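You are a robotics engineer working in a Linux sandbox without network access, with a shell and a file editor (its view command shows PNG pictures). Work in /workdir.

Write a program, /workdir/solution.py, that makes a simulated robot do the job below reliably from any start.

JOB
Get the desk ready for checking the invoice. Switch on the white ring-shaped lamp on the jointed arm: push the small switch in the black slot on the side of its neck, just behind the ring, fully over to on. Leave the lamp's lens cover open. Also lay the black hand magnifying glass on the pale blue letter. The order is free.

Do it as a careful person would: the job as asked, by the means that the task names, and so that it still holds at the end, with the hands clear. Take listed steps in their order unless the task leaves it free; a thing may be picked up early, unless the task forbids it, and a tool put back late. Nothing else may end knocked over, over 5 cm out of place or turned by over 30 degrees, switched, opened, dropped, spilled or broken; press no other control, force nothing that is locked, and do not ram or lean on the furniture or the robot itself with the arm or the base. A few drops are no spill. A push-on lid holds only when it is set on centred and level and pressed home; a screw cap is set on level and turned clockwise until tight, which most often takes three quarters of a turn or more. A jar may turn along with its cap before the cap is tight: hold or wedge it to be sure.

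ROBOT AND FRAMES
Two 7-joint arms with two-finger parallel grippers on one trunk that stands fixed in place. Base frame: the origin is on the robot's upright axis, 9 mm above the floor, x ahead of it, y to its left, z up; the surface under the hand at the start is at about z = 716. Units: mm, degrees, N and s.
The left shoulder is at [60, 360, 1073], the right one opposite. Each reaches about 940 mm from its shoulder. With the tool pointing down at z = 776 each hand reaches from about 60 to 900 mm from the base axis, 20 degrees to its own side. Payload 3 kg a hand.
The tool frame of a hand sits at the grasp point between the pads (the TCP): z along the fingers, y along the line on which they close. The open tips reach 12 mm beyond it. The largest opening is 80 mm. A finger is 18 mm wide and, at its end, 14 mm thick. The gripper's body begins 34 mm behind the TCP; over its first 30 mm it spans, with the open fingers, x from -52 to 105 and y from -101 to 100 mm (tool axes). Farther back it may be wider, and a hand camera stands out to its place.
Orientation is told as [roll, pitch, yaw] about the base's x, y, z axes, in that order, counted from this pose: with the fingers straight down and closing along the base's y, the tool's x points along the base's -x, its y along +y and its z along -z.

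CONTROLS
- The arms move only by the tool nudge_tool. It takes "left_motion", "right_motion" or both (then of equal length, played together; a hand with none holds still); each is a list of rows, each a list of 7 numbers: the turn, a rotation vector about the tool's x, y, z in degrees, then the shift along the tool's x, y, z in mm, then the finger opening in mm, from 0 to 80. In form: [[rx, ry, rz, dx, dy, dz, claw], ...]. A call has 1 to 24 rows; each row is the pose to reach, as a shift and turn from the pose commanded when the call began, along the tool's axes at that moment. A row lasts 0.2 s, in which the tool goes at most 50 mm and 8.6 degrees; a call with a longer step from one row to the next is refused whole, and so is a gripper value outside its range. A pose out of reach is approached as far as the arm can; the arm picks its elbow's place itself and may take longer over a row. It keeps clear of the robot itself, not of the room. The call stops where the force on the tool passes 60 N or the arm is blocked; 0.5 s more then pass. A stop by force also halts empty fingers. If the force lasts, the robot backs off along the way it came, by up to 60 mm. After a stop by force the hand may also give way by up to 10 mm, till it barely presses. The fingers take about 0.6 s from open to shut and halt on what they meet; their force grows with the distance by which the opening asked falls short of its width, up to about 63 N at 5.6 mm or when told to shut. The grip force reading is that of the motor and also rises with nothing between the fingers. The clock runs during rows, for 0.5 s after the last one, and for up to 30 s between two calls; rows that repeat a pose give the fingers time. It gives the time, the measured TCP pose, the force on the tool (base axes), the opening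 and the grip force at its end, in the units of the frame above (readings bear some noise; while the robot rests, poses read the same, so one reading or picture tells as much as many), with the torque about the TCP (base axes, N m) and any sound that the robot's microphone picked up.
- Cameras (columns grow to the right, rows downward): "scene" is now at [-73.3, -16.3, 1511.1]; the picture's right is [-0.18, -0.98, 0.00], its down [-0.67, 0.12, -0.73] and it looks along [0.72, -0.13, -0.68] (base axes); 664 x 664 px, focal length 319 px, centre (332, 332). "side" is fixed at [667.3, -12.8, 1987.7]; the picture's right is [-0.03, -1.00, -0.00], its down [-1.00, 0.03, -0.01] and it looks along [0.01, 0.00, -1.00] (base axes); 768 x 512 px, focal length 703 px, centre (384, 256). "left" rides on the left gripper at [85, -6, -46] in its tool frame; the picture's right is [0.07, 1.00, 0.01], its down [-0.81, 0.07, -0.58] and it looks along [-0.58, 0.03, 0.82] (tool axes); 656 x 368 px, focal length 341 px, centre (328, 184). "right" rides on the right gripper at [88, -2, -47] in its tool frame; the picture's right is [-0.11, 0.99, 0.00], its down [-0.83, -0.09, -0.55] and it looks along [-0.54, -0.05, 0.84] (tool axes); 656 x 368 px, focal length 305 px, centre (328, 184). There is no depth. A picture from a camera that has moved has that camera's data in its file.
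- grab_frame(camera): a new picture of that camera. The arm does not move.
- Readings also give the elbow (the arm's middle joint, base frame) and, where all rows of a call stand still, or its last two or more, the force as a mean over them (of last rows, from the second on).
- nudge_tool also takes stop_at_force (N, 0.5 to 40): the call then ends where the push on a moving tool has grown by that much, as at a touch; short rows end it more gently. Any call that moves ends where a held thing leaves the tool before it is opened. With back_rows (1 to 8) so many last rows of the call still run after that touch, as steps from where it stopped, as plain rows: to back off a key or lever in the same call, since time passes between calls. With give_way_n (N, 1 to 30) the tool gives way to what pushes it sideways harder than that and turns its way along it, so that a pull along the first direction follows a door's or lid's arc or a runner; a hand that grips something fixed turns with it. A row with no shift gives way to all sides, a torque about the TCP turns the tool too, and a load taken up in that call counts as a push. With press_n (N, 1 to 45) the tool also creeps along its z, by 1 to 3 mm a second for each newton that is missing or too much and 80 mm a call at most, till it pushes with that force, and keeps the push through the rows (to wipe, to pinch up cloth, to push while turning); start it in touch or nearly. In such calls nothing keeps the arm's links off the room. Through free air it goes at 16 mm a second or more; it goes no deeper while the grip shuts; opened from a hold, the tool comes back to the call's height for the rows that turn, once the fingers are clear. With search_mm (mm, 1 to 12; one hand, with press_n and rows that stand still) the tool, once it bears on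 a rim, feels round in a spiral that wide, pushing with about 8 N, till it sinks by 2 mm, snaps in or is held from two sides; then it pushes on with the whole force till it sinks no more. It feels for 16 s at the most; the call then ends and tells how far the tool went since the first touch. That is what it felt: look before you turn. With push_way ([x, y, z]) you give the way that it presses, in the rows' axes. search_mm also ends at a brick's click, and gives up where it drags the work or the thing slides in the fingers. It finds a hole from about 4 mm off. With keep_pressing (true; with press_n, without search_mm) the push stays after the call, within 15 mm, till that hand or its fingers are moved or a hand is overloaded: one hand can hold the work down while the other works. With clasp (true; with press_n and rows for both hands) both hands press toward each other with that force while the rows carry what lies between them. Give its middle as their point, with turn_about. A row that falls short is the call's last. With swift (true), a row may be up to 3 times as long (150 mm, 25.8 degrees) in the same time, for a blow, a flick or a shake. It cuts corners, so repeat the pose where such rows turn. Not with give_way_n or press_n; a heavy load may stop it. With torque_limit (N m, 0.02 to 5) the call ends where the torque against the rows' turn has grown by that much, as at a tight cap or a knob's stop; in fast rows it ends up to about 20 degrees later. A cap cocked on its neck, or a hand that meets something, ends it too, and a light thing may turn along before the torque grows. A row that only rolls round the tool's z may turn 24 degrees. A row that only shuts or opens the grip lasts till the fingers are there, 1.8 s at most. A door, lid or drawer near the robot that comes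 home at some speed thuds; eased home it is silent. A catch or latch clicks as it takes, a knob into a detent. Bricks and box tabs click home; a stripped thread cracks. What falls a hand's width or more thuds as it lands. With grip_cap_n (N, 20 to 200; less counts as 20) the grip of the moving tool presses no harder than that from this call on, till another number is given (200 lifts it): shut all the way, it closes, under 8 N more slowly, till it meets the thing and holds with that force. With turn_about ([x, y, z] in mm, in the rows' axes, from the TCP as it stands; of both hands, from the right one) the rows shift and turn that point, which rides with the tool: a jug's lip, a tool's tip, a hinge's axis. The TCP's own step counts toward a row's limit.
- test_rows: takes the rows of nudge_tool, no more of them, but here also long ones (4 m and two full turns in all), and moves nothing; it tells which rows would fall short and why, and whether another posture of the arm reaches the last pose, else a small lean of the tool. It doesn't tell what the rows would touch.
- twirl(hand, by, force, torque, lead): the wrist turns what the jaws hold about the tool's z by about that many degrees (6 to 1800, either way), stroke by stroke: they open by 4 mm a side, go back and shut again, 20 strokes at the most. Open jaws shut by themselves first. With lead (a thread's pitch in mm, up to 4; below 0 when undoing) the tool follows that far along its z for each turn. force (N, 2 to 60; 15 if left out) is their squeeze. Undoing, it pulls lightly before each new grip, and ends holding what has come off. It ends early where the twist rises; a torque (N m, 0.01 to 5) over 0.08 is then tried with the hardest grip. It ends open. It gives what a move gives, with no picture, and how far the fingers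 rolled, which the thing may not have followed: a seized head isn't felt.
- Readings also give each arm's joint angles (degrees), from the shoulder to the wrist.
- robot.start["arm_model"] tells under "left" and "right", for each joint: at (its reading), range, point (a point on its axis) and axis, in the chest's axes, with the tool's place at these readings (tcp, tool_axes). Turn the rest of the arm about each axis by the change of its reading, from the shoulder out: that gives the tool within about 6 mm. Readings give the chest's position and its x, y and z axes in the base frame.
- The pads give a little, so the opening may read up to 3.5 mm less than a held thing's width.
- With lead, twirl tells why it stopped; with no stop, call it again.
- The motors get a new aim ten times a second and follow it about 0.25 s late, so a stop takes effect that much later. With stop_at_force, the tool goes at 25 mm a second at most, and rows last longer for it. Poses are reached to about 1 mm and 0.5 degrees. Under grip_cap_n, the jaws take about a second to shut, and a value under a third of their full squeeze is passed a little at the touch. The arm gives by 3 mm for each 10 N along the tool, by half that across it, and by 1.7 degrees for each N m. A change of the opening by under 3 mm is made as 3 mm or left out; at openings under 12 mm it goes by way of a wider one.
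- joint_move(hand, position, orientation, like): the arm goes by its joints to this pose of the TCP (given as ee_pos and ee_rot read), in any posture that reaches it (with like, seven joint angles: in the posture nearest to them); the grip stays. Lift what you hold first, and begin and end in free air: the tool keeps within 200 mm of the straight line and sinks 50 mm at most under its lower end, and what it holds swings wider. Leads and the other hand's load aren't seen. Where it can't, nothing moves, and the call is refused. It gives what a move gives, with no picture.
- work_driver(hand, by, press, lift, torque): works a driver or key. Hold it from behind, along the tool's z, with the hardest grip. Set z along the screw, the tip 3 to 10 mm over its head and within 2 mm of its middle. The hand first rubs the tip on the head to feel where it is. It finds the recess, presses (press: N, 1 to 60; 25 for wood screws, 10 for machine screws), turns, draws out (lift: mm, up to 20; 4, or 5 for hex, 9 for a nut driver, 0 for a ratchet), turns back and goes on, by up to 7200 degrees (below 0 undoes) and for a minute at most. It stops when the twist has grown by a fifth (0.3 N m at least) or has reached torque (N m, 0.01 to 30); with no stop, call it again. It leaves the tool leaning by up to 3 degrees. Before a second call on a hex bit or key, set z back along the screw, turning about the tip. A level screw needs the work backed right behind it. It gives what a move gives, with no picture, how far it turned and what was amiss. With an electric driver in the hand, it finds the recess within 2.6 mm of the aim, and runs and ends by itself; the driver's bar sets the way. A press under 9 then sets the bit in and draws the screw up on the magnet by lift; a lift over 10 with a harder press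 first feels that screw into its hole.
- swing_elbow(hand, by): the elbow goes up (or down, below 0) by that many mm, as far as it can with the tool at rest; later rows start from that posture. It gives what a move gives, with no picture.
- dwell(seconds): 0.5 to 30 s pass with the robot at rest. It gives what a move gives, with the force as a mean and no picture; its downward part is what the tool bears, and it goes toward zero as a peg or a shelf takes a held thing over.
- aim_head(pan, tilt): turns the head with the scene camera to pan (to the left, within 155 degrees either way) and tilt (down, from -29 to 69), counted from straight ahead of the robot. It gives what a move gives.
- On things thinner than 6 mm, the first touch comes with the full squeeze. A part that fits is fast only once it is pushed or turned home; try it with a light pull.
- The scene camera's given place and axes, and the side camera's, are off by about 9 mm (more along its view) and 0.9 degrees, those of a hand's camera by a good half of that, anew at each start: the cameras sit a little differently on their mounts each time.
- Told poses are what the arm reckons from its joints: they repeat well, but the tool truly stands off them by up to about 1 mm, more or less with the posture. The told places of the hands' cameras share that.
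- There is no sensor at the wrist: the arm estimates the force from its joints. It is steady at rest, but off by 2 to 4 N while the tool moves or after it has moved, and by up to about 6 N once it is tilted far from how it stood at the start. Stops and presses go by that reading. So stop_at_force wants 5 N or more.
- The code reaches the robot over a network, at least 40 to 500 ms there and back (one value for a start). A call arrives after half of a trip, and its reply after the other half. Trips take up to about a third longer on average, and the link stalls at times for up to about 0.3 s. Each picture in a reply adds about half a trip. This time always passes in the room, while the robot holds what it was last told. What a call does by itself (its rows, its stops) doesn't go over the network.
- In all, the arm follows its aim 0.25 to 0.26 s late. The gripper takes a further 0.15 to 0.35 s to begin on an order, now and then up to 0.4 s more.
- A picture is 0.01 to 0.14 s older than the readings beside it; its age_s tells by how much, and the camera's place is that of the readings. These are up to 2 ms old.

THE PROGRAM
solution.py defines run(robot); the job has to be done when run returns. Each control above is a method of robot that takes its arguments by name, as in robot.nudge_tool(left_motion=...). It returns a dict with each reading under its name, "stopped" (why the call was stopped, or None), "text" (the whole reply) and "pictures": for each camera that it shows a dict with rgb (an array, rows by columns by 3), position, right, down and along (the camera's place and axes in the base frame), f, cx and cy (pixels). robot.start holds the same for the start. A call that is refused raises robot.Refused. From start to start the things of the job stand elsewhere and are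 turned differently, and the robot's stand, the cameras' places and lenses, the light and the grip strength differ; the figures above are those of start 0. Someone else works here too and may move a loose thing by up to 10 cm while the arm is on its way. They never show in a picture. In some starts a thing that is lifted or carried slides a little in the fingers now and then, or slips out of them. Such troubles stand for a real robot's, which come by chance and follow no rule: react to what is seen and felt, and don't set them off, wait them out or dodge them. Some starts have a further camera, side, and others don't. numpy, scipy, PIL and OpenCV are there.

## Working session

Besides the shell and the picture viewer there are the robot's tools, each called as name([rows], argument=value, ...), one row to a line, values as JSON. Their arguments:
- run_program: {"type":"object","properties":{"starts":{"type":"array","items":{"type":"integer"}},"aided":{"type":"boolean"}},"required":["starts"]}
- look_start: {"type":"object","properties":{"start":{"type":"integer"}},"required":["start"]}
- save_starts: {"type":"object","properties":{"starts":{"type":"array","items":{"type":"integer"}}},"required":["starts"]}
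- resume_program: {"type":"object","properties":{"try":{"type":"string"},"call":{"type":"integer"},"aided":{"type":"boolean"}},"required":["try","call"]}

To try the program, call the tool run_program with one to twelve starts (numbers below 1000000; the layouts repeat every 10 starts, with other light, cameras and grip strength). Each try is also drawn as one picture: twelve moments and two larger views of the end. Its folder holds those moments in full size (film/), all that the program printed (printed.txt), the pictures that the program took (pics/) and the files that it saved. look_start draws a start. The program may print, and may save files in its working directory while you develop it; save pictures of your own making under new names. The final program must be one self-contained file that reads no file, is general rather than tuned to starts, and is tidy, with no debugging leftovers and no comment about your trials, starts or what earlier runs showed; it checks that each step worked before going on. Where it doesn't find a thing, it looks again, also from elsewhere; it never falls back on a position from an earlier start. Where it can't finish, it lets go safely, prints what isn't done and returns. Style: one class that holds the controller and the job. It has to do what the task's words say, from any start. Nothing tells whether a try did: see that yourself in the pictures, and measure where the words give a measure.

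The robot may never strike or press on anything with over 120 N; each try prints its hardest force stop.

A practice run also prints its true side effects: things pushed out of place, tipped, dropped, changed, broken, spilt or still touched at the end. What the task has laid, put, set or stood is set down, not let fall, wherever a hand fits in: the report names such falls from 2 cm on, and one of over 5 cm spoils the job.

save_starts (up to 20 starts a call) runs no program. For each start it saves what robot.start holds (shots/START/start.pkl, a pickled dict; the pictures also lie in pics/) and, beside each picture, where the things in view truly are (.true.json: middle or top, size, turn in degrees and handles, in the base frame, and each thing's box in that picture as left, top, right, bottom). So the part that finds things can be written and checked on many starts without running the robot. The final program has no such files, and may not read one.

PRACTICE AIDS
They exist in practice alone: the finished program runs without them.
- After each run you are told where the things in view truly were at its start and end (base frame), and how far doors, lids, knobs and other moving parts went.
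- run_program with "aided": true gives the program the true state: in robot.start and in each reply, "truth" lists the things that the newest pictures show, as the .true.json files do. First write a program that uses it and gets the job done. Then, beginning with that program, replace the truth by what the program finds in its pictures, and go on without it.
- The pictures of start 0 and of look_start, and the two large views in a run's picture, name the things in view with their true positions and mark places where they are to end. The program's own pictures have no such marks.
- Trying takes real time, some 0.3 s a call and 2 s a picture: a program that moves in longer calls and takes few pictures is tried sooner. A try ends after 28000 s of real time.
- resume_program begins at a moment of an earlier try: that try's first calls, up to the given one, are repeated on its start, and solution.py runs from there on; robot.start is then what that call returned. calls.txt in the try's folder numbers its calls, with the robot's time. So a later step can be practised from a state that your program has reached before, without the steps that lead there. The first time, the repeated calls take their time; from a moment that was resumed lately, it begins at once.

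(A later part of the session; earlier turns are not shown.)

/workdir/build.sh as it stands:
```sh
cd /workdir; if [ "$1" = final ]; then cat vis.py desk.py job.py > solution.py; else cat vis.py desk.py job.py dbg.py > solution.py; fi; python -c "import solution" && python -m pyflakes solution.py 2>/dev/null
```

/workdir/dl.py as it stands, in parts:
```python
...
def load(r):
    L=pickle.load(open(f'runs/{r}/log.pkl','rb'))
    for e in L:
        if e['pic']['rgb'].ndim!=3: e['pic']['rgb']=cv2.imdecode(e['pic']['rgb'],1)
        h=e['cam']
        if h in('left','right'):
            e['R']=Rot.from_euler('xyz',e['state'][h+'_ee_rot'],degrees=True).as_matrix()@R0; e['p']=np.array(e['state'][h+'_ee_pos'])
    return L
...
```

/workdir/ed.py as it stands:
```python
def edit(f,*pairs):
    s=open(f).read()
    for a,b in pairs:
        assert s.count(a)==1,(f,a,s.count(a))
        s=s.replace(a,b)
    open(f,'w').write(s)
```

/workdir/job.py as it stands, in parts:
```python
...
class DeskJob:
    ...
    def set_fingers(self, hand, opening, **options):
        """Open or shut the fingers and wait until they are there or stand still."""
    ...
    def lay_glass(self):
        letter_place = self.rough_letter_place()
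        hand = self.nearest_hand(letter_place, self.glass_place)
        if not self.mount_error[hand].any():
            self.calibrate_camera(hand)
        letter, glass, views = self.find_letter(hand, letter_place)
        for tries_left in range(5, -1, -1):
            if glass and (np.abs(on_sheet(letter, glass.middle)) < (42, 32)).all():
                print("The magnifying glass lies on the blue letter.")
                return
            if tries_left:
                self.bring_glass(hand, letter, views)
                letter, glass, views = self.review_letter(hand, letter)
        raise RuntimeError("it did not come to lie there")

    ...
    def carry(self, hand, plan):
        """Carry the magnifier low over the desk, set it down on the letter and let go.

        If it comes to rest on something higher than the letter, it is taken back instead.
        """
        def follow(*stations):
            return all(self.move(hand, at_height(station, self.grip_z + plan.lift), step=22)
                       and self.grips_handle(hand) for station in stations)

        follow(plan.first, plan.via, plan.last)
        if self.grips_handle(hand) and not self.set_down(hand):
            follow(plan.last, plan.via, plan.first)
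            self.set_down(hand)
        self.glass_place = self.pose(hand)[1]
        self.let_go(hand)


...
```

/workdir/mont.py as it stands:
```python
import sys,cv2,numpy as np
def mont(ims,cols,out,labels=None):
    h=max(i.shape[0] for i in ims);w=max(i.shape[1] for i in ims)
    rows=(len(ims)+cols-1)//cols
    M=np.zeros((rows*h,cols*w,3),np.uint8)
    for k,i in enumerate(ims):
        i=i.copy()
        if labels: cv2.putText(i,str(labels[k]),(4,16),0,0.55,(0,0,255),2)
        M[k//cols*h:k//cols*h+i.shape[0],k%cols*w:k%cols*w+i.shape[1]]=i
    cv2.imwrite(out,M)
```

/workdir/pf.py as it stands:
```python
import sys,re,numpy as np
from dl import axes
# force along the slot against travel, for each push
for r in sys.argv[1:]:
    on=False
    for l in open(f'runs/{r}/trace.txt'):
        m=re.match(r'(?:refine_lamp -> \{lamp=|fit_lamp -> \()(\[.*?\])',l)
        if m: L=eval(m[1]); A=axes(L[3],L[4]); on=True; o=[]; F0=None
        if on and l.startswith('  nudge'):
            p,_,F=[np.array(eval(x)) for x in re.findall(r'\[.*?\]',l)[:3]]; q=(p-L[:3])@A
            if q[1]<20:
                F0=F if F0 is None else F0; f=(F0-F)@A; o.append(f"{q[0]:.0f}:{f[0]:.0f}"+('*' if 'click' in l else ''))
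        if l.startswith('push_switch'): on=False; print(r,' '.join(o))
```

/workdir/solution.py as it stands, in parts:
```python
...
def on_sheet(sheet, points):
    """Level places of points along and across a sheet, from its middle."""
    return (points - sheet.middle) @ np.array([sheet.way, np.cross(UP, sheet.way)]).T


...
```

```bash
cd /workdir && python ts.py 012_start{10,8,1,4,2,5}; python pf.py 012_start{10,8,1,4,2,5}
```

```text
012_start10 L0.80 fit1.00/0.55 bare(0,14) bare(15,0) cove104 check:T g0.95 S0.90/0.89/0.64 cs[2.8,-0.2,3.2] g S1.39/1.31/0.85 surf717 g g g S1.38/1.32/0.83 S1.33/1.17/0.31 S1.46/1.30/0.34 |fL| g0.95 g0.96 |mG| |pT| glass:T lowe728.30 glass:T pick_:T lowe735.30 g1.00 g0.99 S0.98/0.83/0.31 S1.40/0.81/0.32 |rL|
012_start8 L0.78 fit1.00/0.55 bare(0,14.25) bare(14.75,0) cove104 check:T g0.96 S0.97/0.95/0.66 cs[2.5,-3.0,5.0] g S1.34/1.23/0.48 surf725 g g g S1.34/1.23/0.48 S1.37/1.34/0.42 S1.47/1.28/0.77 |fL| g0.97 g0.97 |mG| |pT| glass:T lowe734.40 glass:T pick_:T lowe741.50 g0.97 g0.94 S1.06/1.03 S1.00/0.96/0.48 |rL|
012_start1 L0.76 fit1.00/0.61 bare(0,15) bare(15.50,0) cove104 check:T g0.95 S1.01/0.93/0.73 cs[0.5,1.0,5.2] g0.99 S1.28/1.20/0.47 surf729 g0.99 g g S1.26/1.20/0.47 S1.23 S1.48/1.38/0.49 |fL| g0.98 g1.00 |mG| T! |pT| glass:T lowe739.50 glass:T pick_:T lowe747.30 g0.98 g1.00 S0.84 S1.08/0.37/0.25 |rL|
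012_start4 L0.83 fit1.00/0.54 bare(0,15.25) bare(15.50,0) cove107 check:T g S1.03/0.75/0.69 g1.00 S1.46/1.29/0.48 surf733 g1.00 g g S1.46/1.31/0.46 S1.31/0.39 S1.47/1.34/0.22 |fL| g0.99 g1.00 |mG| |pT| glass:T lowe741.60 glass:T pick_:T lowe748.10 g0.95 g0.91 S0.91 S0.95/0.62 |rL|
012_start2 L0.81 fit1.00/0.55 bare(0,14.75) bare(15.25,0) cove104 check:T g0.99 S1.14/1.00/0.58 cs[3.2,-3.8,-6.2] g S1.28/1.06/0.47 surf719 g g g S1.28/1.08/0.43 S1.30/1.20/0.38 S1.36/1.09/0.52 |fL| g0.88 g0.95 |mG| |pT| glass:T lowe732 glass:T pick_:T lowe738.90 g0.95 g0.97 S0.93/0.76/0.31 S0.92/0.89/0.41 |rL|
012_start5 L0.76 fit1.00/0.52 bare(0,14.25) bare(15.50,0) cove104 check:T g0.79 S0.96/0.83/0.80 cs[3.5,-1.8,4.5] g S1.42/1.20/0.51 surf729 g g g S1.41/1.21/0.51 S1.49/1.41/0.51 S1.34/1.27/0.87 |fL| g g0.93 g0.99 |mG| |pT| glass:T lowe739.80 glass:T pick_:T STOP[ in row 2 (right hand): the held thing left the tool; the commanded po] lowe757.40 g g S1.41/1.14/0.41 S1.33/0.95/0.81 |rL| g0.94 g0.98 |mG| |pT| glass:T lowe739.70 glass:T pick_:T STOP[ in row 6 (right hand): the held thing left the tool; the commanded po] lowe756.80 g g S1.39/1.14/0.39 S1.31/0.96/0.70 |rL| g0.99 g0.97 |mG| |pT| glass:T lowe739.70 glass:T pick_:T STOP[ in row 1 (right hand): the held thing left the tool; the commanded po] g g S1.40/1.15/0.36 S1.33/0.93/0.77 |rL| g0.98 g0.98 |mG| |pT| glass:T lowe739.60 glass:T pick_:T STOP[ in row 8 (right hand): the held thing left the tool; the commanded po] lowe757.70 g g S1.42/1.12/0.43 S1.34/0.96/0.79 |rL| g0.96 g0.99 |mG| |pT| glass:T lowe739.50 glass:T pick_:T lowe746.30 g0.92 g0.95 S1.13/1.02/0.31 S0.94/0.92/0.73 |rL|
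012_start10 -2:0 -2:-0 -2:-0 -2:3 -0:4 3:5 5:5 8:6 10:8 13:8 13:11 13:17 13:21 14:24 20:18 28:9* 28:13 28:19 28:4 28:1 28:-0
012_start8 -2:0 -2:-0 -2:-0 -2:4 1:5 3:7 6:5 8:7 12:6 13:9 13:13 13:18 14:20 16:20 19:22 28:10* 28:15 28:20 28:6 28:3 28:1
012_start1 -3:0 -3:0 -3:0 -2:5 0:4 3:5 6:6 8:5 11:5 12:8 12:14 13:18 17:15 26:4* 26:8 26:14 26:5 26:-1
012_start4 -2:0 -2:0 -2:0 -1:4 1:5 3:6 6:7 9:7 10:8 12:11 13:16 17:14 19:12 26:3* 27:10 27:16 27:0 26:2
012_start2 -3:0 -2:-0 -2:0 0:1 3:1 7:-0 10:-0 12:1* 13:3 16:4 16:0
012_start5 -2:0 -2:0 -2:1 -1:3 2:4 5:4 10:-1 13:1* 14:4 17:3 17:-0
```

View /workdir/runs/012_start5/film.png

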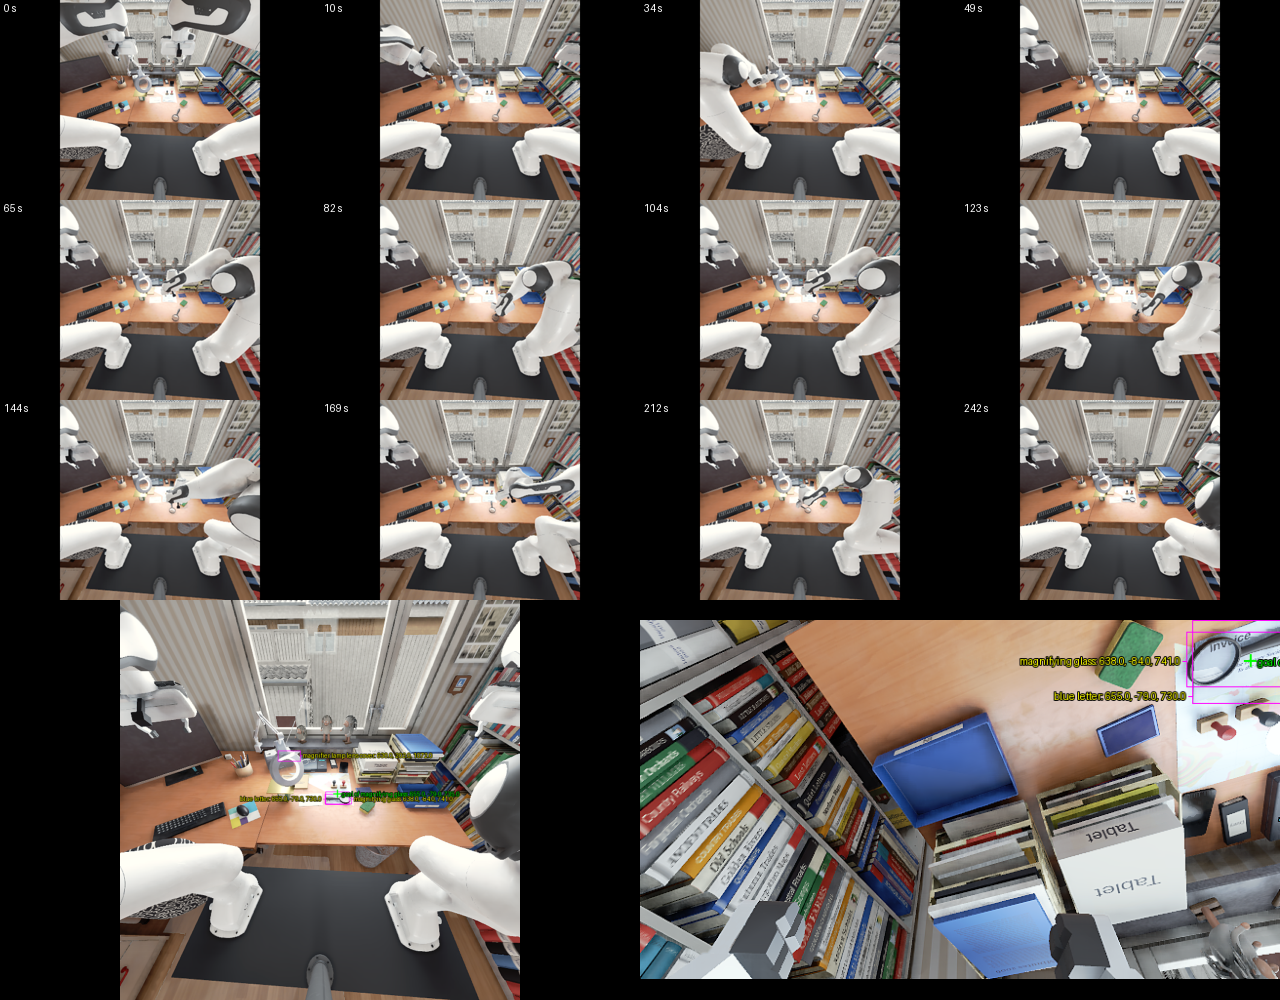

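```bash
cd /workdir && grep -n -A7 -B3 "^pick_up" runs/012_start5/trace.txt | cut -c1-215; tail -5 runs/012_start5/trace.txt | cut -c1-200
```

```text
110-glass_in_place -> True
111-  nudge_tool 87.7 right [433.9, -188.4, 742.2] [0.3, 0.2, -27.0] F[1.6, -1.5, -0.9] w20.9 q[19, 25, 3, 150, -12, 5, 60]  
112-  nudge_tool 88.5 right [433.9, -188.4, 742.2] [0.3, 0.2, -27.0] F[1.6, -1.3, -1.1] w20.9 q[19, 25, 3, 150, -12, 5, 60]  
113:pick_up -> True
114-  nudge_tool 89.6 right [433.7, -188.2, 775.6] [-0.1, 0.1, -26.5] F[0.4, -1.2, 0.3] w12.0 q[17, 18, 6, 152, -10, 10, 59]  stopped in row 2 (right hand): the held thing left the tool; the commanded pose is now th
115-  nudge_tool 92.2 right [433.7, -188.0, 757.1] [-0.1, 0.1, -26.5] F[2.5, -0.7, 0.6] w0.0 q[18, 22, 4, 151, -11, 8, 59]  stopped in row 10 (right hand): the force on the tool changed by as much as was asked; the 
116-  nudge_tool 93.1 right [433.8, -187.9, 760.8] [-0.1, 0.1, -26.6] F[2.1, -0.6, -0.5] w0.0 q[18, 21, 4, 151, -11, 8, 59]  
117-  nudge_tool 94.5 right [433.9, -187.8, 757.4] [-0.1, 0.1, -26.5] F[1.4, -0.3, 1.3] w0.0 q[19, 22, 4, 151, -11, 8, 59]  stopped in row 4 (right hand): the force on the tool changed by as much as was asked; the c
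118-lower_to_touch -> 757.40
119-  nudge_tool 95.3 right [433.8, -187.8, 758.3] [-0.1, 0.1, -26.6] F[1.8, -0.4, 0.0] w0.0 q[18, 22, 4, 151, -11, 8, 59]  
120-  nudge_tool 97.0 right [433.7, -187.8, 758.3] [-0.1, 0.1, -26.6] F[1.7, -0.4, 0.0] w50.4 q[18, 22, 4, 151, -11, 8, 59]  
--
156-glass_in_place -> True
157-  nudge_tool 122.1 right [434.6, -189.7, 742.1] [0.0, -0.3, -27.0] F[2.1, 0.1, -0.5] w20.9 q[-2, 28, 17, 146, -49, 10, 89]  
158-  nudge_tool 122.9 right [434.6, -189.7, 742.1] [0.1, -0.3, -27.0] F[2.1, 0.1, -0.5] w20.9 q[-2, 28, 17, 146, -49, 10, 89]  
159:pick_up -> True
160-  nudge_tool 123.9 right [434.2, -189.9, 775.5] [-0.2, -0.1, -27.0] F[1.1, 0.1, -2.5] w20.9 q[-9, 22, 26, 150, -41, 14, 81]  
161-  nudge_tool 126.2 right [536.8, -120.5, 776.3] [0.4, 0.0, 1.2] F[1.1, -1.2, 0.7] w10.1 q[-10, 36, 33, 127, -41, 28, 54]  stopped in row 6 (right hand): the held thing left the tool; the commanded pose is now th
162-  nudge_tool 128.8 right [536.4, -120.4, 757.1] [0.4, 0.0, 1.2] F[0.3, -1.8, 2.2] w0.0 q[-8, 38, 31, 126, -43, 27, 55]  stopped in row 10 (right hand): the force on the tool changed by as much as was asked; the 
163-  nudge_tool 129.6 right [536.3, -120.6, 760.4] [0.4, 0.0, 1.2] F[1.3, -1.5, 0.2] w0.0 q[-9, 38, 31, 126, -42, 27, 55]  
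164-  nudge_tool 131.1 right [536.5, -120.1, 756.8] [0.4, 0.0, 1.2] F[1.6, -0.5, 0.7] w0.0 q[-8, 38, 30, 126, -43, 27, 55]  stopped in row 4 (right hand): the force on the tool changed by as much as was asked; the c
165-lower_to_touch -> 756.80
166-  nudge_tool 131.9 right [536.5, -120.4, 757.7] [0.4, 0.0, 1.2] F[1.6, -0.2, -0.1] w0.0 q[-8, 38, 30, 126, -43, 27, 55]  
--
203-glass_in_place -> True
204-  nudge_tool 157.2 right [546.3, -119.8, 741.8] [0.1, 0.0, 1.8] F[0.2, -0.1, 0.7] w21.6 q[-112, -45, 143, 121, 54, 32, -12]  
205-  nudge_tool 158.0 right [546.3, -119.8, 741.8] [0.1, 0.0, 1.8] F[0.1, 0.0, 0.7] w21.6 q[-112, -45, 143, 121, 54, 32, -12]  
206:pick_up -> True
207-  nudge_tool 159.1 right [545.8, -119.1, 776.1] [-0.3, -0.2, 2.2] F[0.9, -0.4, 0.1] w16.1 q[-108, -41, 138, 124, 50, 34, -10]  
208-  nudge_tool 159.7 right [546.0, -118.0, 776.5] [-0.3, -0.2, 3.2] F[0.5, -0.4, 1.3] w3.4 q[-108, -41, 138, 124, 50, 34, -10]  stopped in row 1 (right hand): the held thing left the tool; the commanded pose is no
209-  nudge_tool 161.1 right [546.3, -118.4, 776.4] [-0.3, -0.2, 3.1] F[1.4, -0.2, 1.5] w50.2 q[-108, -41, 138, 123, 50, 34, -10]  
210-  nudge_tool 162.7 right [545.7, -118.2, 896.2] [-0.3, -0.2, 3.2] F[2.2, 0.4, 1.2] w50.2 q[-95, -28, 121, 127, 34, 44, 0]  
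211-  test every row is in reach
212-  nudge_tool 164.3 right [593.6, -190.0, 926.0] [0.0, -0.2, 25.4] F[0.1, -0.5, 0.5] w79.9 q[-106, -24, 122, 123, 29, 47, -27]  
213-  grab right #31
--
245-glass_in_place -> True
246-  nudge_tool 185.0 right [547.0, -119.5, 742.0] [0.0, 0.3, 2.2] F[1.6, 1.3, -0.2] w21.1 q[-114, -44, 145, 121, 51, 31, -10]  
247-  nudge_tool 185.8 right [547.0, -119.5, 742.0] [0.0, 0.3, 2.2] F[1.5, 1.3, -0.2] w21.1 q[-114, -44, 145, 121, 51, 31, -10]  
248:pick_up -> True
249-  nudge_tool 186.8 right [547.3, -119.7, 775.6] [0.1, -0.1, 2.2] F[2.2, 0.4, -1.1] w21.1 q[-111, -40, 141, 124, 48, 33, -9]  
250-  nudge_tool 189.4 right [504.3, 6.8, 775.6] [-0.1, 0.0, 58.1] F[1.2, -0.3, 0.7] w10.1 q[-104, -41, 146, 118, 42, 34, -46]  stopped in row 8 (right hand): the held thing left the tool; the commanded pose is now 
251-  nudge_tool 191.8 right [504.4, 6.2, 757.7] [-0.2, 0.0, 58.2] F[1.7, -0.3, 0.8] w0.0 q[-103, -45, 145, 116, 46, 34, -49]  stopped in row 9 (right hand): the force on the tool changed by as much as was asked; th
252-  nudge_tool 192.6 right [504.0, 7.0, 761.6] [-0.1, 0.0, 58.2] F[1.9, -0.4, 0.0] w0.0 q[-103, -44, 144, 116, 46, 34, -49]  
253-  nudge_tool 194.0 right [504.4, 6.8, 757.7] [-0.2, 0.0, 58.2] F[1.0, 0.1, 2.1] w0.0 q[-103, -45, 144, 116, 46, 34, -49]  stopped in row 4 (right hand): the force on the tool changed by as much as was asked; the
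254-lower_to_touch -> 757.70
255-  nudge_tool 194.8 right [504.4, 6.8, 758.6] [-0.1, 0.0, 58.2] F[1.4, 0.1, 1.1] w0.0 q[-103, -45, 144, 116, 46, 34, -49]  
--
292-glass_in_place -> True
293-  nudge_tool 221.0 right [506.2, 4.5, 741.7] [0.1, -0.1, 55.2] F[0.8, -1.0, 1.9] w21.1 q[1, 48, 36, 115, -50, 34, 17]  
294-  nudge_tool 221.8 right [506.2, 4.5, 741.7] [0.1, -0.1, 55.2] F[0.7, -1.0, 1.9] w21.1 q[1, 48, 36, 115, -50, 34, 17]  
295:pick_up -> True
296-  nudge_tool 222.8 right [505.6, 4.5, 775.8] [-0.2, 0.1, 55.7] F[2.0, 0.2, -0.8] w21.1 q[-1, 44, 39, 117, -47, 37, 14]  
297-  nudge_tool 224.2 right [572.0, -22.2, 775.4] [0.2, -0.2, 72.5] F[0.6, 0.9, -0.9] w21.1 q[-6, 49, 41, 108, -48, 41, -10]  
298-  nudge_tool 225.7 right [636.6, -49.1, 775.7] [-0.1, 0.2, 89.9] F[0.9, -1.1, -1.4] w21.1 q[-9, 55, 42, 98, -49, 47, -33]  
299-  nudge_tool 229.1 right [637.2, -49.1, 746.3] [-0.2, 0.2, 89.9] F[2.2, -0.9, 2.8] w21.1 q[-7, 58, 40, 96, -51, 45, -33]  stopped in row 14 (right hand): the force on the tool changed by as much as was asked; th
300-lower_to_touch -> 746.30
301-  nudge_tool 230.0 right [637.2, -49.3, 746.7] [-0.1, 0.2, 89.9] F[2.0, -0.7, 1.3] w21.1 q[-8, 58, 40, 96, -51, 45, -33]  
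302-  nudge_tool 231.2 right [637.3, -49.3, 746.8] [-0.1, 0.2, 90.4] F[2.2, -0.8, 2.4] w50.2 q[-8, 58, 40, 96, -51, 45, -33]  
find_sheets -> ({middle=[626.8, 94.9, 729.0] way=[-0.1, 1.0, 0.0] match=0.94},{middle=[649.9, -74.2, 729.0] way=[0.2, 1.0, 0.0] match=0.92},{middle=[837.2, 62.9, 729.0] way=[0.0, 1.0, 0.0] match=0.73}
bluest -> {middle=[655.2, -81.1, 729.0] way=[0.0, 1.0, 0.0] match=1.02}
review_letter -> ({middle=[655.2, -81.1, 729.0] way=[0.0, 1.0, 0.0] match=1.02},{ring=[641.2, -133.1, 724.0] way=[-0.0, 1.0, 0.0] match=0.95 length=183.00 middle=[640.0, -83.6, 724.0]},(V,V))
  test every row is in reach
  nudge_tool 242.3 right [406.5, -522.5, 1291.8] [0.2, 0.0, -25.0] F[1.9, 0.2, -1.8] w79.9 q[-47, -31, 15, 115, 8, 95, -8]  
```

```bash
cd /workdir && grep -h "^measure_glass" runs/012_start5/trace.txt | cut -c1-200; grep -l "left the tool" runs/*/trace.txt; grep -n -A4 -B3 "^pick_up" runs/009_start4/trace.txt | cut -c1-200
```

```text
measure_glass -> ({ring=[359.3, -151.4, 724.0] way=[0.9, -0.4, 0.0] match=0.99 length=190.00 middle=[406.7, -175.1, 724.0]},(V,V))
measure_glass -> ({ring=[360.6, -152.0, 724.0] way=[0.9, -0.5, 0.0] match=0.98 length=190.00 middle=[407.8, -176.1, 724.0]},(V,V))
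measure_glass -> ({ring=[458.0, -122.4, 724.0] way=[1.0, 0.0, 0.0] match=0.97 length=200.00 middle=[515.9, -120.3, 724.0]},(V,V))
measure_glass -> ({ring=[461.9, -123.0, 724.0] way=[1.0, 0.0, 0.0] match=0.98 length=196.00 middle=[517.9, -120.7, 724.0]},(V,V))
measure_glass -> ({ring=[459.3, -63.6, 724.0] way=[0.6, 0.8, 0.0] match=0.99 length=189.00 middle=[489.0, -20.3, 724.0]},(V,V))
runs/009_start4/trace.txt
runs/012_start5/trace.txt
99-glass_in_place -> True
100-  nudge_tool 99.1 right [189.2, -795.7, 743.9] [-0.1, -0.1, -139.1] F[1.5, -1.2, -1.6] w22.1 q[-58, 28, -11, 142, 26, 12, 47]  
101-  nudge_tool 100.2 right [189.2, -795.7, 743.9] [-0.1, -0.1, -139.1] F[1.4, -1.0, -1.8] w22.1 q[-58, 28, -11, 142, 26, 12, 47]  
102:pick_up -> True
103-  nudge_tool 101.6 right [189.2, -796.7, 787.8] [-0.1, 0.4, -139.2] F[1.0, -2.0, -1.5] w0.0 q[-53, 21, -17, 144, 22, 17, 50]  stopped in row 2 (right hand): the held thing left the tool; the comma
104-  nudge_tool 103.3 right [189.1, -796.9, 787.6] [-0.1, 0.4, -139.2] F[1.1, -2.1, -1.4] w49.8 q[-53, 21, -17, 144, 22, 17, 50]  
105-  nudge_tool 105.2 right [189.2, -796.2, 907.1] [-0.1, 0.3, -139.2] F[0.5, -1.2, -1.5] w49.8 q[-45, 1, -29, 146, 1, 34, 65]  
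106-  test every row is in reach
--
138-glass_in_place -> True
139-  nudge_tool 134.2 right [194.3, -791.3, 744.0] [0.2, 0.1, -138.9] F[0.4, -1.2, -0.4] w22.1 q[-63, 28, -6, 143, 18, 10, 53]  
140-  nudge_tool 135.3 right [194.3, -791.3, 744.0] [0.2, 0.1, -138.9] F[0.5, -1.2, -0.4] w22.1 q[-63, 28, -6, 143, 18, 10, 53]  
141:pick_up -> True
142-  nudge_tool 136.8 right [194.1, -791.2, 777.8] [-0.4, 0.2, -139.0] F[0.7, -1.6, -1.4] w0.0 q[-59, 22, -11, 144, 15, 15, 55]  stopped in row 2 (right hand): the held thing left the tool; the comma
143-  nudge_tool 138.5 right [194.0, -791.3, 777.8] [-0.4, 0.2, -139.0] F[0.7, -1.7, -1.3] w50.2 q[-59, 22, -11, 144, 15, 15, 55]  
144-  nudge_tool 140.4 right [194.2, -791.3, 898.0] [-0.4, 0.1, -139.0] F[1.2, -2.1, -1.2] w50.2 q[-52, 2, -20, 146, 1, 33, 66]  
145-  test every row is in reach
--
177-glass_in_place -> True
178-  nudge_tool 168.8 right [193.9, -783.9, 744.1] [-0.2, 0.0, -137.0] F[2.2, -0.5, -0.3] w22.4 q[-68, 27, -3, 144, 7, 9, 59]  
179-  nudge_tool 169.9 right [193.9, -783.9, 744.1] [-0.2, 0.0, -137.0] F[2.3, -0.5, -0.3] w22.4 q[-68, 27, -3, 144, 7, 9, 59]  
180:pick_up -> True
181-  nudge_tool 171.2 right [193.8, -784.8, 777.3] [-0.1, 0.2, -137.0] F[0.9, -3.7, -2.8] w22.4 q[-67, 21, -4, 146, 7, 14, 59]  
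182-  nudge_tool 173.7 right [247.6, -636.1, 777.1] [0.1, -0.1, -104.5] F[-0.1, -2.8, -2.4] w22.4 q[-56, 12, 0, 166, -1, 2, 50]  
183-  nudge_tool 176.2 right [387.9, -710.3, 778.1] [-0.1, 0.1, -96.1] F[-1.5, -2.1, -2.3] w22.1 q[-51, 24, 3, 140, -4, 17, 52]  
184-  nudge_tool 180.0 right [387.5, -710.9, 748.2] [0.0, -0.2, -96.0] F[0.9, -1.5, -0.8] w22.1 q[-50, 29, 2, 138, -5, 13, 53]  stopped in row 15 (right hand): the force on the tool changed by as much
```

```bash
cd /workdir && grep -n -A6 -B3 "^pick_up" runs/008_start5/trace.txt | cut -c1-200; sed -n 66,82p runs/012_start5/calls.txt | cut -c1-220; python - <<'EOF'
import json,glob
for f in glob.glob('shots/5/pics/*.true.json')[:4]:
    for t in json.load(open(f))['things']:
        if 'magnifying' in t['name']: print(t)
EOF
```

```text
96-glass_in_place -> False
97-  nudge_tool 78.8 right [435.5, -189.6, 741.9] [0.2, 0.0, -26.3] F[1.0, -0.1, -0.4] w46.1 q[-67, -83, 110, 142, 102, 72, -4]  
98-  nudge_tool 80.4 right [435.1, -188.8, 862.7] [0.2, -0.1, -26.3] F[1.2, -0.9, -1.3] w46.1 q[-61, -78, 92, 147, 85, 79, -1]  
99:pick_up -> False
100-  test every row is in reach
101-  nudge_tool 83.0 right [285.3, -250.5, 973.7] [0.0, 0.0, 27.9] F[1.6, -1.0, -1.6] w79.9 q[-28, -85, 60, 171, 59, 90, -48]  
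102-  grab right #17
103-find_glass -> {ring=[361.0, -151.7, 723.0] way=[0.9, -0.5, 0.0] match=0.99 length=183.00 middle=[405.0, -174.5, 723.0]}
104-  test every row is in reach
105-  nudge_tool 85.8 right [317.6, -138.1, 914.2] [0.0, 0.1, -27.6] F[1.2, -2.1, -0.2] w79.9 q[-32, -83, 80, 159, 78, 87, 16]  
--
116-  nudge_tool 94.1 right [435.0, -189.6, 742.0] [-0.1, -0.3, -25.7] F[2.0, 0.1, 0.8] w49.9 q[-68, -80, 111, 142, 101, 69, -4]  
117-  nudge_tool 96.1 right [435.0, -189.6, 741.9] [-0.1, -0.3, -25.6] F[2.0, 0.1, 0.7] w21.1 q[-68, -80, 111, 142, 101, 69, -4]  
118-  nudge_tool 96.9 right [435.0, -189.6, 741.9] [-0.1, -0.3, -25.6] F[2.2, 0.0, 0.8] w21.1 q[-68, -80, 111, 142, 101, 69, -4]  
119:pick_up -> True
120-  nudge_tool 98.0 right [434.3, -188.8, 777.3] [0.1, 0.2, -26.2] F[1.7, -0.8, -0.5] w21.1 q[-66, -78, 106, 144, 96, 71, -3]  
121-  nudge_tool 99.8 right [532.6, -115.0, 775.8] [0.0, -0.2, 2.0] F[-1.0, -1.5, 1.0] w21.1 q[-79, -83, 105, 122, 92, 74, -22]  
122-  nudge_tool 103.4 right [631.2, -41.8, 777.1] [0.1, 0.0, 113.8] F[-0.3, -2.1, -2.8] w21.1 q[-95, -83, 106, 96, 84, 73, -123]  
123-  nudge_tool 106.9 right [630.8, -41.5, 746.3] [0.2, 0.2, 113.9] F[-0.4, -1.6, 1.8] w21.1 q[-96, -85, 109, 94, 86, 71, -123]  stopped in row 14 (right hand): the force on the tool changed by as mu
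124-lower_to_touch -> 746.30
125-  nudge_tool 107.8 right [630.9, -41.7, 746.9] [0.1, 0.2, 113.9] F[0.2, -1.3, -0.5] w21.1 q[-96, -85, 109, 94, 86, 71, -123]  
66 74.7 s grab_frame
67 75.1 s test_rows
68 75.2 s test_rows
69 76.8 s nudge_tool
70 78.2 s nudge_tool
71 78.3 s grab_frame
72 82.2 s nudge_tool
73 83.0 s nudge_tool
74 84.4 s nudge_tool
75 85.2 s nudge_tool
76 85.4 s grab_frame
77 87.7 s nudge_tool
78 88.5 s nudge_tool
79 89.6 s nudge_tool
80 92.2 s nudge_tool
81 93.1 s nudge_tool
82 94.5 s nudge_tool
{'name': 'magnifying glass', 'centre': [404.0, -172.0, 737.0], 'size': [181.0, 79.0, 19.0], 'yaw': 153.0, 'tilt': 0, 'foot_top_z': [727.0, 747.0], 'handles': [[445.0, -192.0, 737.0]], 'box': [412, 132, 473, 197]}
{'name': 'magnifying glass', 'centre': [404.0, -172.0, 737.0], 'size': [181.0, 79.0, 19.0], 'yaw': 153.0, 'tilt': 0, 'foot_top_z': [727.0, 747.0], 'handles': [[445.0, -192.0, 737.0]], 'box': [371, 360, 399, 402]}
{'name': 'magnifying glass', 'centre': [404.0, -172.0, 737.0], 'size': [181.0, 79.0, 19.0], 'yaw': 153.0, 'tilt': 0, 'foot_top_z': [727.0, 747.0], 'handles': [[445.0, -192.0, 737.0]]}
{'name': 'magnifying glass', 'centre': [404.0, -172.0, 737.0], 'size': [181.0, 79.0, 19.0], 'yaw': 153.0, 'tilt': 0, 'foot_top_z': [727.0, 747.0], 'handles': [[445.0, -192.0, 737.0]]}
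```

```bash
cd /workdir && grep -n "grab" runs/012_start5/trace.txt | sed -n 12,22p; python - <<'EOF'
from dl import *
from mont import mont
L=load('012_start5')
mont([L[k]['pic']['rgb'][...,::-1] for k in (15,16,17,18)],2,'v/a.png',['15','16','17','18'])
EOF
```

```text
65:  grab right #11
71:  grab right #12
74:  grab right #13
86:  grab right #14
90:  grab right #15
94:  grab right #16
102:  grab right #17
109:  grab right #18
124:  grab right #19
127:  grab right #20
136:  grab right #21
```

View /workdir/v/a.png

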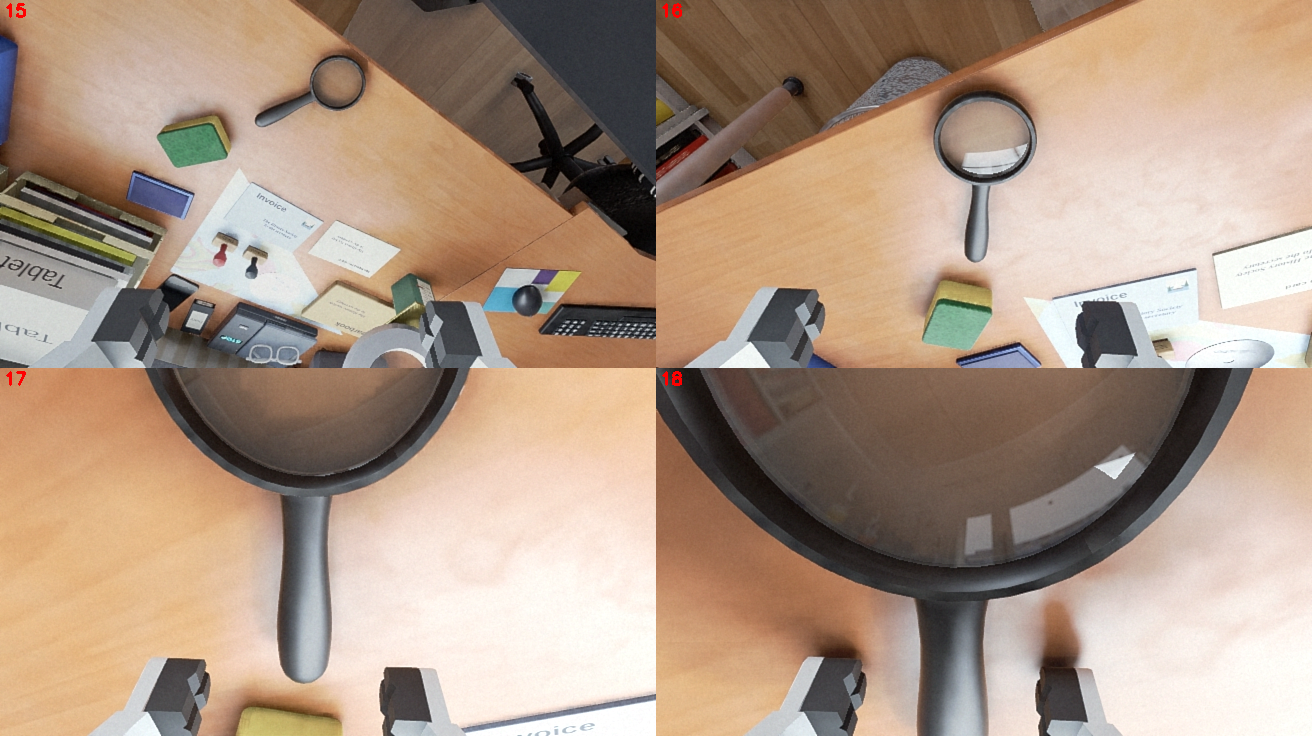

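```bash
cd /workdir && cat > ex7.py <<'EOF'
import numpy as np
from scipy.spatial.transform import Rotation as Rot
R0=np.diag([-1.,1,-1])
def run(robot):
    st=dict(robot.start); op=[54.]
    def pose(): return Rot.from_euler('xyz',st['right_ee_rot'],degrees=True).as_matrix()@R0, np.array(st['right_ee_pos'])
    def go(p,yaw=None,step=22,**k):
        R,q=pose(); d=(np.array(p)-q)@R
        r=np.zeros(3) if yaw is None else Rot.from_matrix(R.T@Rot.from_euler('z',yaw,degrees=True).as_matrix()@R0).as_rotvec(degrees=True)
        n=int(min(24,max(1,np.ceil(np.linalg.norm(d)/step),np.ceil(np.linalg.norm(r)/7))))
        o=robot.nudge_tool(right_motion=[[*map(float,np.r_[r,d]*(i+1)/n),op[0]] for i in range(n)],**k); st.update(o); return o
    def truth():
        o=robot.grab_frame(camera='right')
        return [t for t in o['truth'] if t['name']=='magnifying glass'][0] if isinstance(o['truth'],list) else [t for t in o['truth']['things'] if t['name']=='magnifying glass'][0]
    for i,(cap,dz,off) in enumerate([(40,2.5,34),(200,1.0,34),(25,2.5,34)]*4):
        t=truth(); yaw=t['yaw']-180; u=np.array([np.cos(np.radians(yaw)),np.sin(np.radians(yaw)),0])
        g=np.array(t['centre'])+off*u; g[2]=739.7+dz
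        go(g+[0,0,25],yaw); go(g,yaw,step=8)
        op[0]=0.; go(pose()[1],grip_cap_n=cap); go(pose()[1])
        w=[st['right_width']]; ff=st['right_finger_force']
        o=go(g+[0,0,30]); w.append(o['right_width']); t2=truth()
        s=1 if i%2==0 else -1
        for p in (g+[30*s,60*s,30],g+[0,0,30]):
            if w[-1]<18: break
            o=go(p,yaw); w.append(o['right_width'])
        print(cap,dz,'F',ff,w,'lifted',t2['centre'][2],t2['tilt'],t2['foot_top_z'])
        if w[-1]>18: go(g,step=8)
        op[0]=54.; go(pose()[1]); go(pose()[1]+[0,0,30])
EOF
cp ex7.py solution.py
```

```text
(no output)
```

resume_program(try="012_start5", call=75, aided=true)

```text
start 5: the program ran to its end; ended at 231 s after 133 calls; force stops 0; side effects: magnifying glass was let fall 2 cm into its place; picture: runs/013_start5/film.png
truly, at the start (base frame, mm): magnifier lamp switch middle [695.0, 299.0, 1087.0], slid to 0.0 (shut 0.0, open 14.0); magnifying glass middle [404.0, -172.0, 737.0], turned 153.0 degrees; blue letter middle [653.0, -80.0, 730.0], turned 89.0 degrees; magnifier lamp lens cover middle [630.0, 205.0, 1078.0], turned to 104.3 degrees (shut 0.0, open 110.0); magnifier lamp upper arm middle [833.0, 367.0, 1174.0], turned to -15.0 degrees (shut -15.0, open 85.0); magnifier lamp head middle [674.0, 240.0, 976.0], turned to 10.0 degrees (shut -80.0, open 40.0)
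truly, at the end (base frame, mm): magnifier lamp switch middle [691.0, 292.0, 1069.0], slid to 14.0 (shut 0.0, open 14.0); magnifying glass middle [395.0, -221.0, 737.0], turned 156.0 degrees; blue letter middle [655.0, -79.0, 730.0], turned 90.0 degrees; sponge middle [570.0, -274.0, 744.0]; ink pad middle [729.0, -279.0, 733.0], turned -82.0 degrees; paid stamp middle [762.0, -128.0, 763.0], turned -89.0 degrees; received stamp middle [760.0, -59.0, 762.0], turned -89.0 degrees; cream letter middle [629.0, 104.0, 729.0], turned -84.0 degrees; magnifier lamp lens cover middle [630.0, 202.0, 1072.0], turned to 104.1 degrees (shut 0.0, open 110.0)
truly, parts that move: magnifier lamp switch slides from 0 (shut) to 14 (open) mm: 0 at the start, 0 to 14 on the way, 14 at the end; magnifier lamp lens cover turns from 0 (shut) to 110 (open) degrees: 104.3 at the start, 104.1 to 104.3 on the way, 104.1 at the end; magnifier lamp upper arm turns from -15 (shut) to 85 (open) degrees: -15 at the start, -15 to -14.9 on the way, -14.9 at the end; magnifier lamp head turns from -80 (shut) to 40 (open) degrees: 10 at the start, 10 to 10 on the way, 10 at the end; letter scale pan slides from -2 (shut) to 52 (open) mm: 35.9 at the start, 35.9 to 42.1 on the way, 42.1 at the end; radio power switch slides from 0 (shut) to 14 (open) mm: 0 at the start, 0 to 0 on the way, 0 at the end; radio volume dial turns from 0 (shut) to 240 (open) degrees: 0 at the start, 0 to 0 on the way, 0 at the end; radio tuning dial turns from 0 (shut) to 280 (open) degrees: 35 at the start, 35 to 35 on the way, 35 at the end
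40 2.5 F 35.3 [20.9, 15.1] lifted 737.0 0 [727.0, 746.0]
200 1.0 F 62.2 [20.6, 20.6, 20.6, 20.6] lifted 766.0 0 [757.0, 776.0]
25 2.5 F 21.4 [21.1, 17.8] lifted 737.0 2 [726.0, 748.0]
40 2.5 F 36.6 [21.1, 21.1, 21.1, 21.1] lifted 767.0 1 [757.0, 777.0]
200 1.0 F 62.1 [20.6, 20.6, 20.6, 20.6] lifted 766.0 0 [757.0, 776.0]
25 2.5 F 21.1 [21.4, 21.4, 21.4, 21.1] lifted 767.0 0 [757.0, 777.0]
40 2.5 F 35.8 [21.1, 20.9, 20.9, 20.9] lifted 765.0 2 [751.0, 779.0]
200 1.0 F 61.6 [20.6, 0.0] lifted 737.0 0 [727.0, 746.0]
25 2.5 F 21.3 [21.4, 21.4, 21.4, 21.4] lifted 766.0 0 [756.0, 776.0]
40 2.5 F 36.4 [21.1, 21.1, 21.1, 21.1] lifted 767.0 1 [756.0, 777.0]
200 1.0 F 61.9 [20.6, 20.6, 20.6, 20.6] lifted 766.0 0 [756.0, 776.0]
25 2.5 F 22.1 [21.4, 21.4, 17.8] lifted 766.0 0 [756.0, 776.0]
```

```bash
cd /workdir; python - <<'EOF'
import pickle,glob,numpy as np
for r in sorted(glob.glob('runs/009_*')+glob.glob('runs/012_*')):
    L=pickle.load(open(r+'/log.pkl','rb'))
    o=[]
    for h in ('left','right'):
        E=np.array([e['state'][h+'_elbow'] for e in L]); k=E[:,2].argmin()
        o.append(f"{h} lowest {E[k].round()} x {E[:,0].min():.0f}..{E[:,0].max():.0f} y {E[:,1].min():.0f}..{E[:,1].max():.0f}")
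    print(r[5:],' | '.join(o))
d=pickle.load(open('shots/0/start.pkl','rb')); a=d['arm_model']['right']
for k in a: print(k,np.round(a[k],2).tolist())
EOF
```

```text
009_start10 left lowest [ 252.  328. 1335.] x -38..254 y 320..384 | right lowest [ 267. -221. 1284.] x -31..292 y -390..-221
009_start14 left lowest [ -20.  333. 1388.] x -20..-20 y 333..333 | right lowest [ 320. -295. 1259.] x -90..320 y -554..-264
009_start16 left lowest [ 223.  399. 1354.] x 7..223 y 278..401 | right lowest [ 273. -304. 1314.] x -65..273 y -380..-294
009_start17 left lowest [ -48.  391. 1380.] x -48..163 y 364..407 | right lowest [ 210. -167. 1289.] x -55..264 y -437..-143
009_start3 left lowest [ 222.  361. 1357.] x -31..222 y 358..378 | right lowest [ 301. -201. 1227.] x -36..315 y -377..-201
009_start4 left lowest [ -45.  426. 1375.] x -45..-44 y 426..427 | right lowest [ 315. -300. 1268.] x -48..318 y -562..-283
012_start1 left lowest [ 294.  418. 1293.] x -7..294 y 292..420 | right lowest [ 334. -369. 1250.] x -33..334 y -386..-321
012_start10 left lowest [ 252.  332. 1336.] x -38..252 y 329..384 | right lowest [ 285. -260. 1288.] x -31..288 y -389..-225
012_start2 left lowest [ 232.  353. 1351.] x -32..232 y 353..375 | right lowest [ 281. -319. 1310.] x -64..281 y -406..-270
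012_start4 left lowest [ -46.  426. 1375.] x -46..-46 y 426..426 | right lowest [ 314. -300. 1269.] x -49..315 y -556..-300
012_start5 left lowest [ -46.  396. 1380.] x -46..163 y 368..400 | right lowest [ 338. -307. 1236.] x -157..338 y -515..-129
012_start8 left lowest [ 299.  335. 1294.] x -37..299 y 335..380 | right lowest [ 314. -333. 1277.] x -33..314 y -375..-305
at [5.32, -16.95, 4.29, 105.41, 1.2, 91.45, 9.41]
range [[-164.0, 164.0], [-99.0, 99.0], [-164.0, 164.0], [6.0, 174.0], [-164.0, 164.0], [-33.0, 179.0], [-209.0, 119.0]]
point [[60.0, -360.0, 0.0], [60.0, -360.0, 0.0], [-31.7, -368.5, 302.3], [46.1, -355.1, 326.3], [422.3, -290.6, 418.8], [422.3, -290.6, 418.8], [509.2, -276.2, 311.8]]
axis [[0.0, 0.0, 1.0], [-0.09, 1.0, 0.0], [-0.29, -0.03, 0.96], [-0.16, 0.99, -0.02], [0.99, 0.16, 0.03], [-0.16, 0.99, -0.0], [0.0, -0.0, -1.0]]Traceback (most recent call last):
  File "<stdin>", line 10, in <module>
    return _wrapfunc(a, 'round', decimals=decimals, out=out)
    return _wrapit(obj, method, *args, **kwds)
    result = getattr(arr, method)(*args, **kwds)
numpy._core._exceptions._UFuncOutputCastingError: Cannot cast ufunc 'multiply' output from dtype('float64') to dtype('bool') with casting rule 'same_kind'
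```

View /workdir/runs/012_start4/film.png

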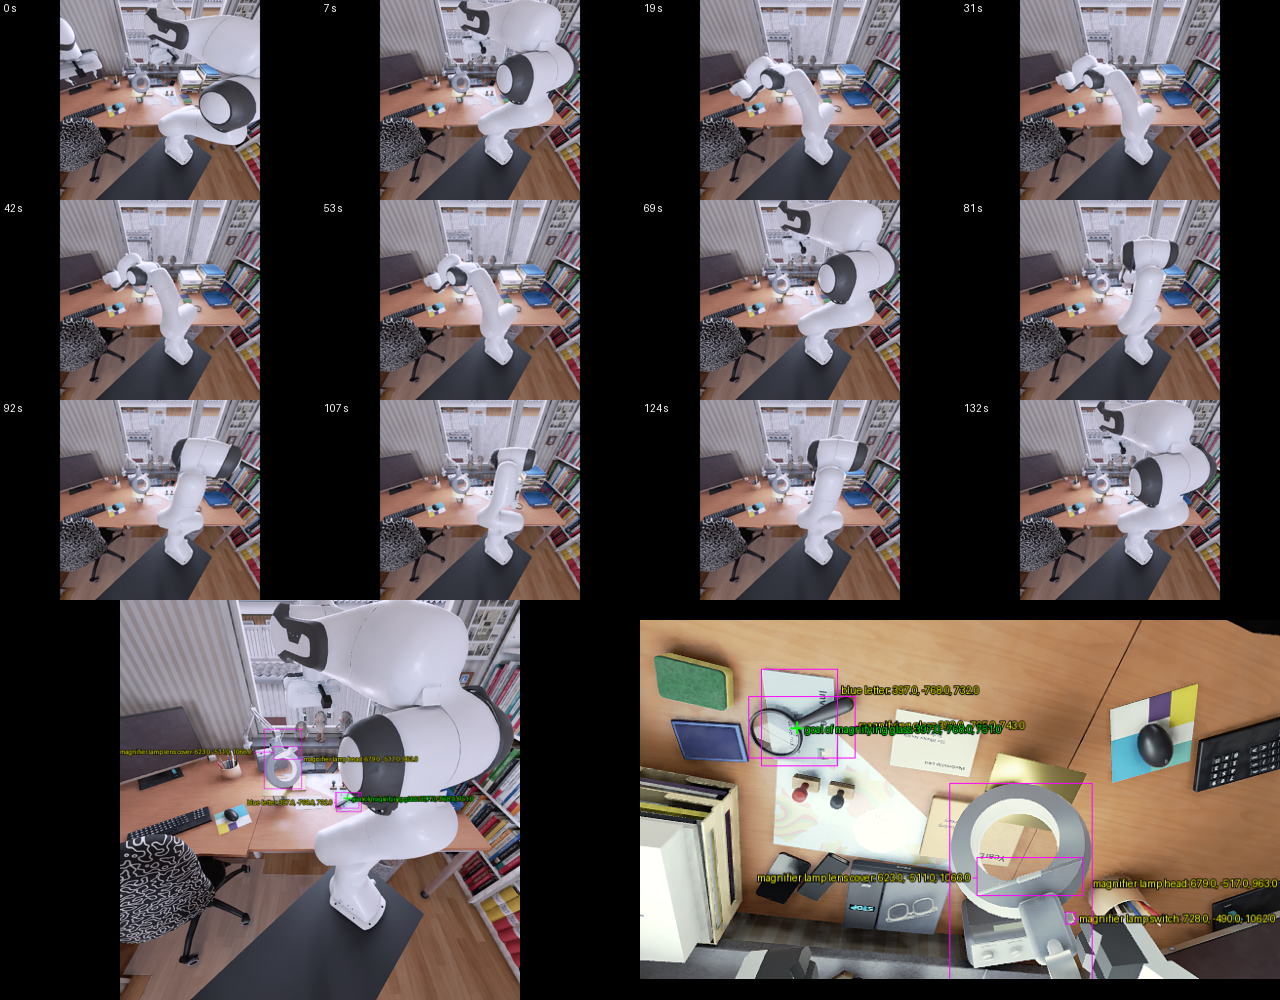

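```bash
cd /workdir && python - <<'EOF'
from ed import edit
edit('job.py',
 ('''        for tries_left in range(5, -1, -1):
            if glass and (np.abs(on_sheet(letter, glass.middle)) < (42, 32)).all():''',
  '''        for tries_left in range(10, -1, -1):
            if glass and (np.abs(on_sheet(letter, glass.middle)) < (36, 28)).all():'''),
 ('''        follow(plan.first, plan.via, plan.last)
        if self.grips_handle''','''        if not follow(plan.first, plan.via, plan.last):
            self.set_fingers(hand, 0.0)
        if self.grips_handle'''),
 ('''        If it comes to rest on something higher than the letter, it is taken back instead.
''','''        If it comes to rest on something higher than the letter, it is taken back instead.
        If it slips out on the way, it is looked for there.
'''))
EOF
sh build.sh; cp solution.py sol_v3_dbg.py
```

```text
(no output)
```

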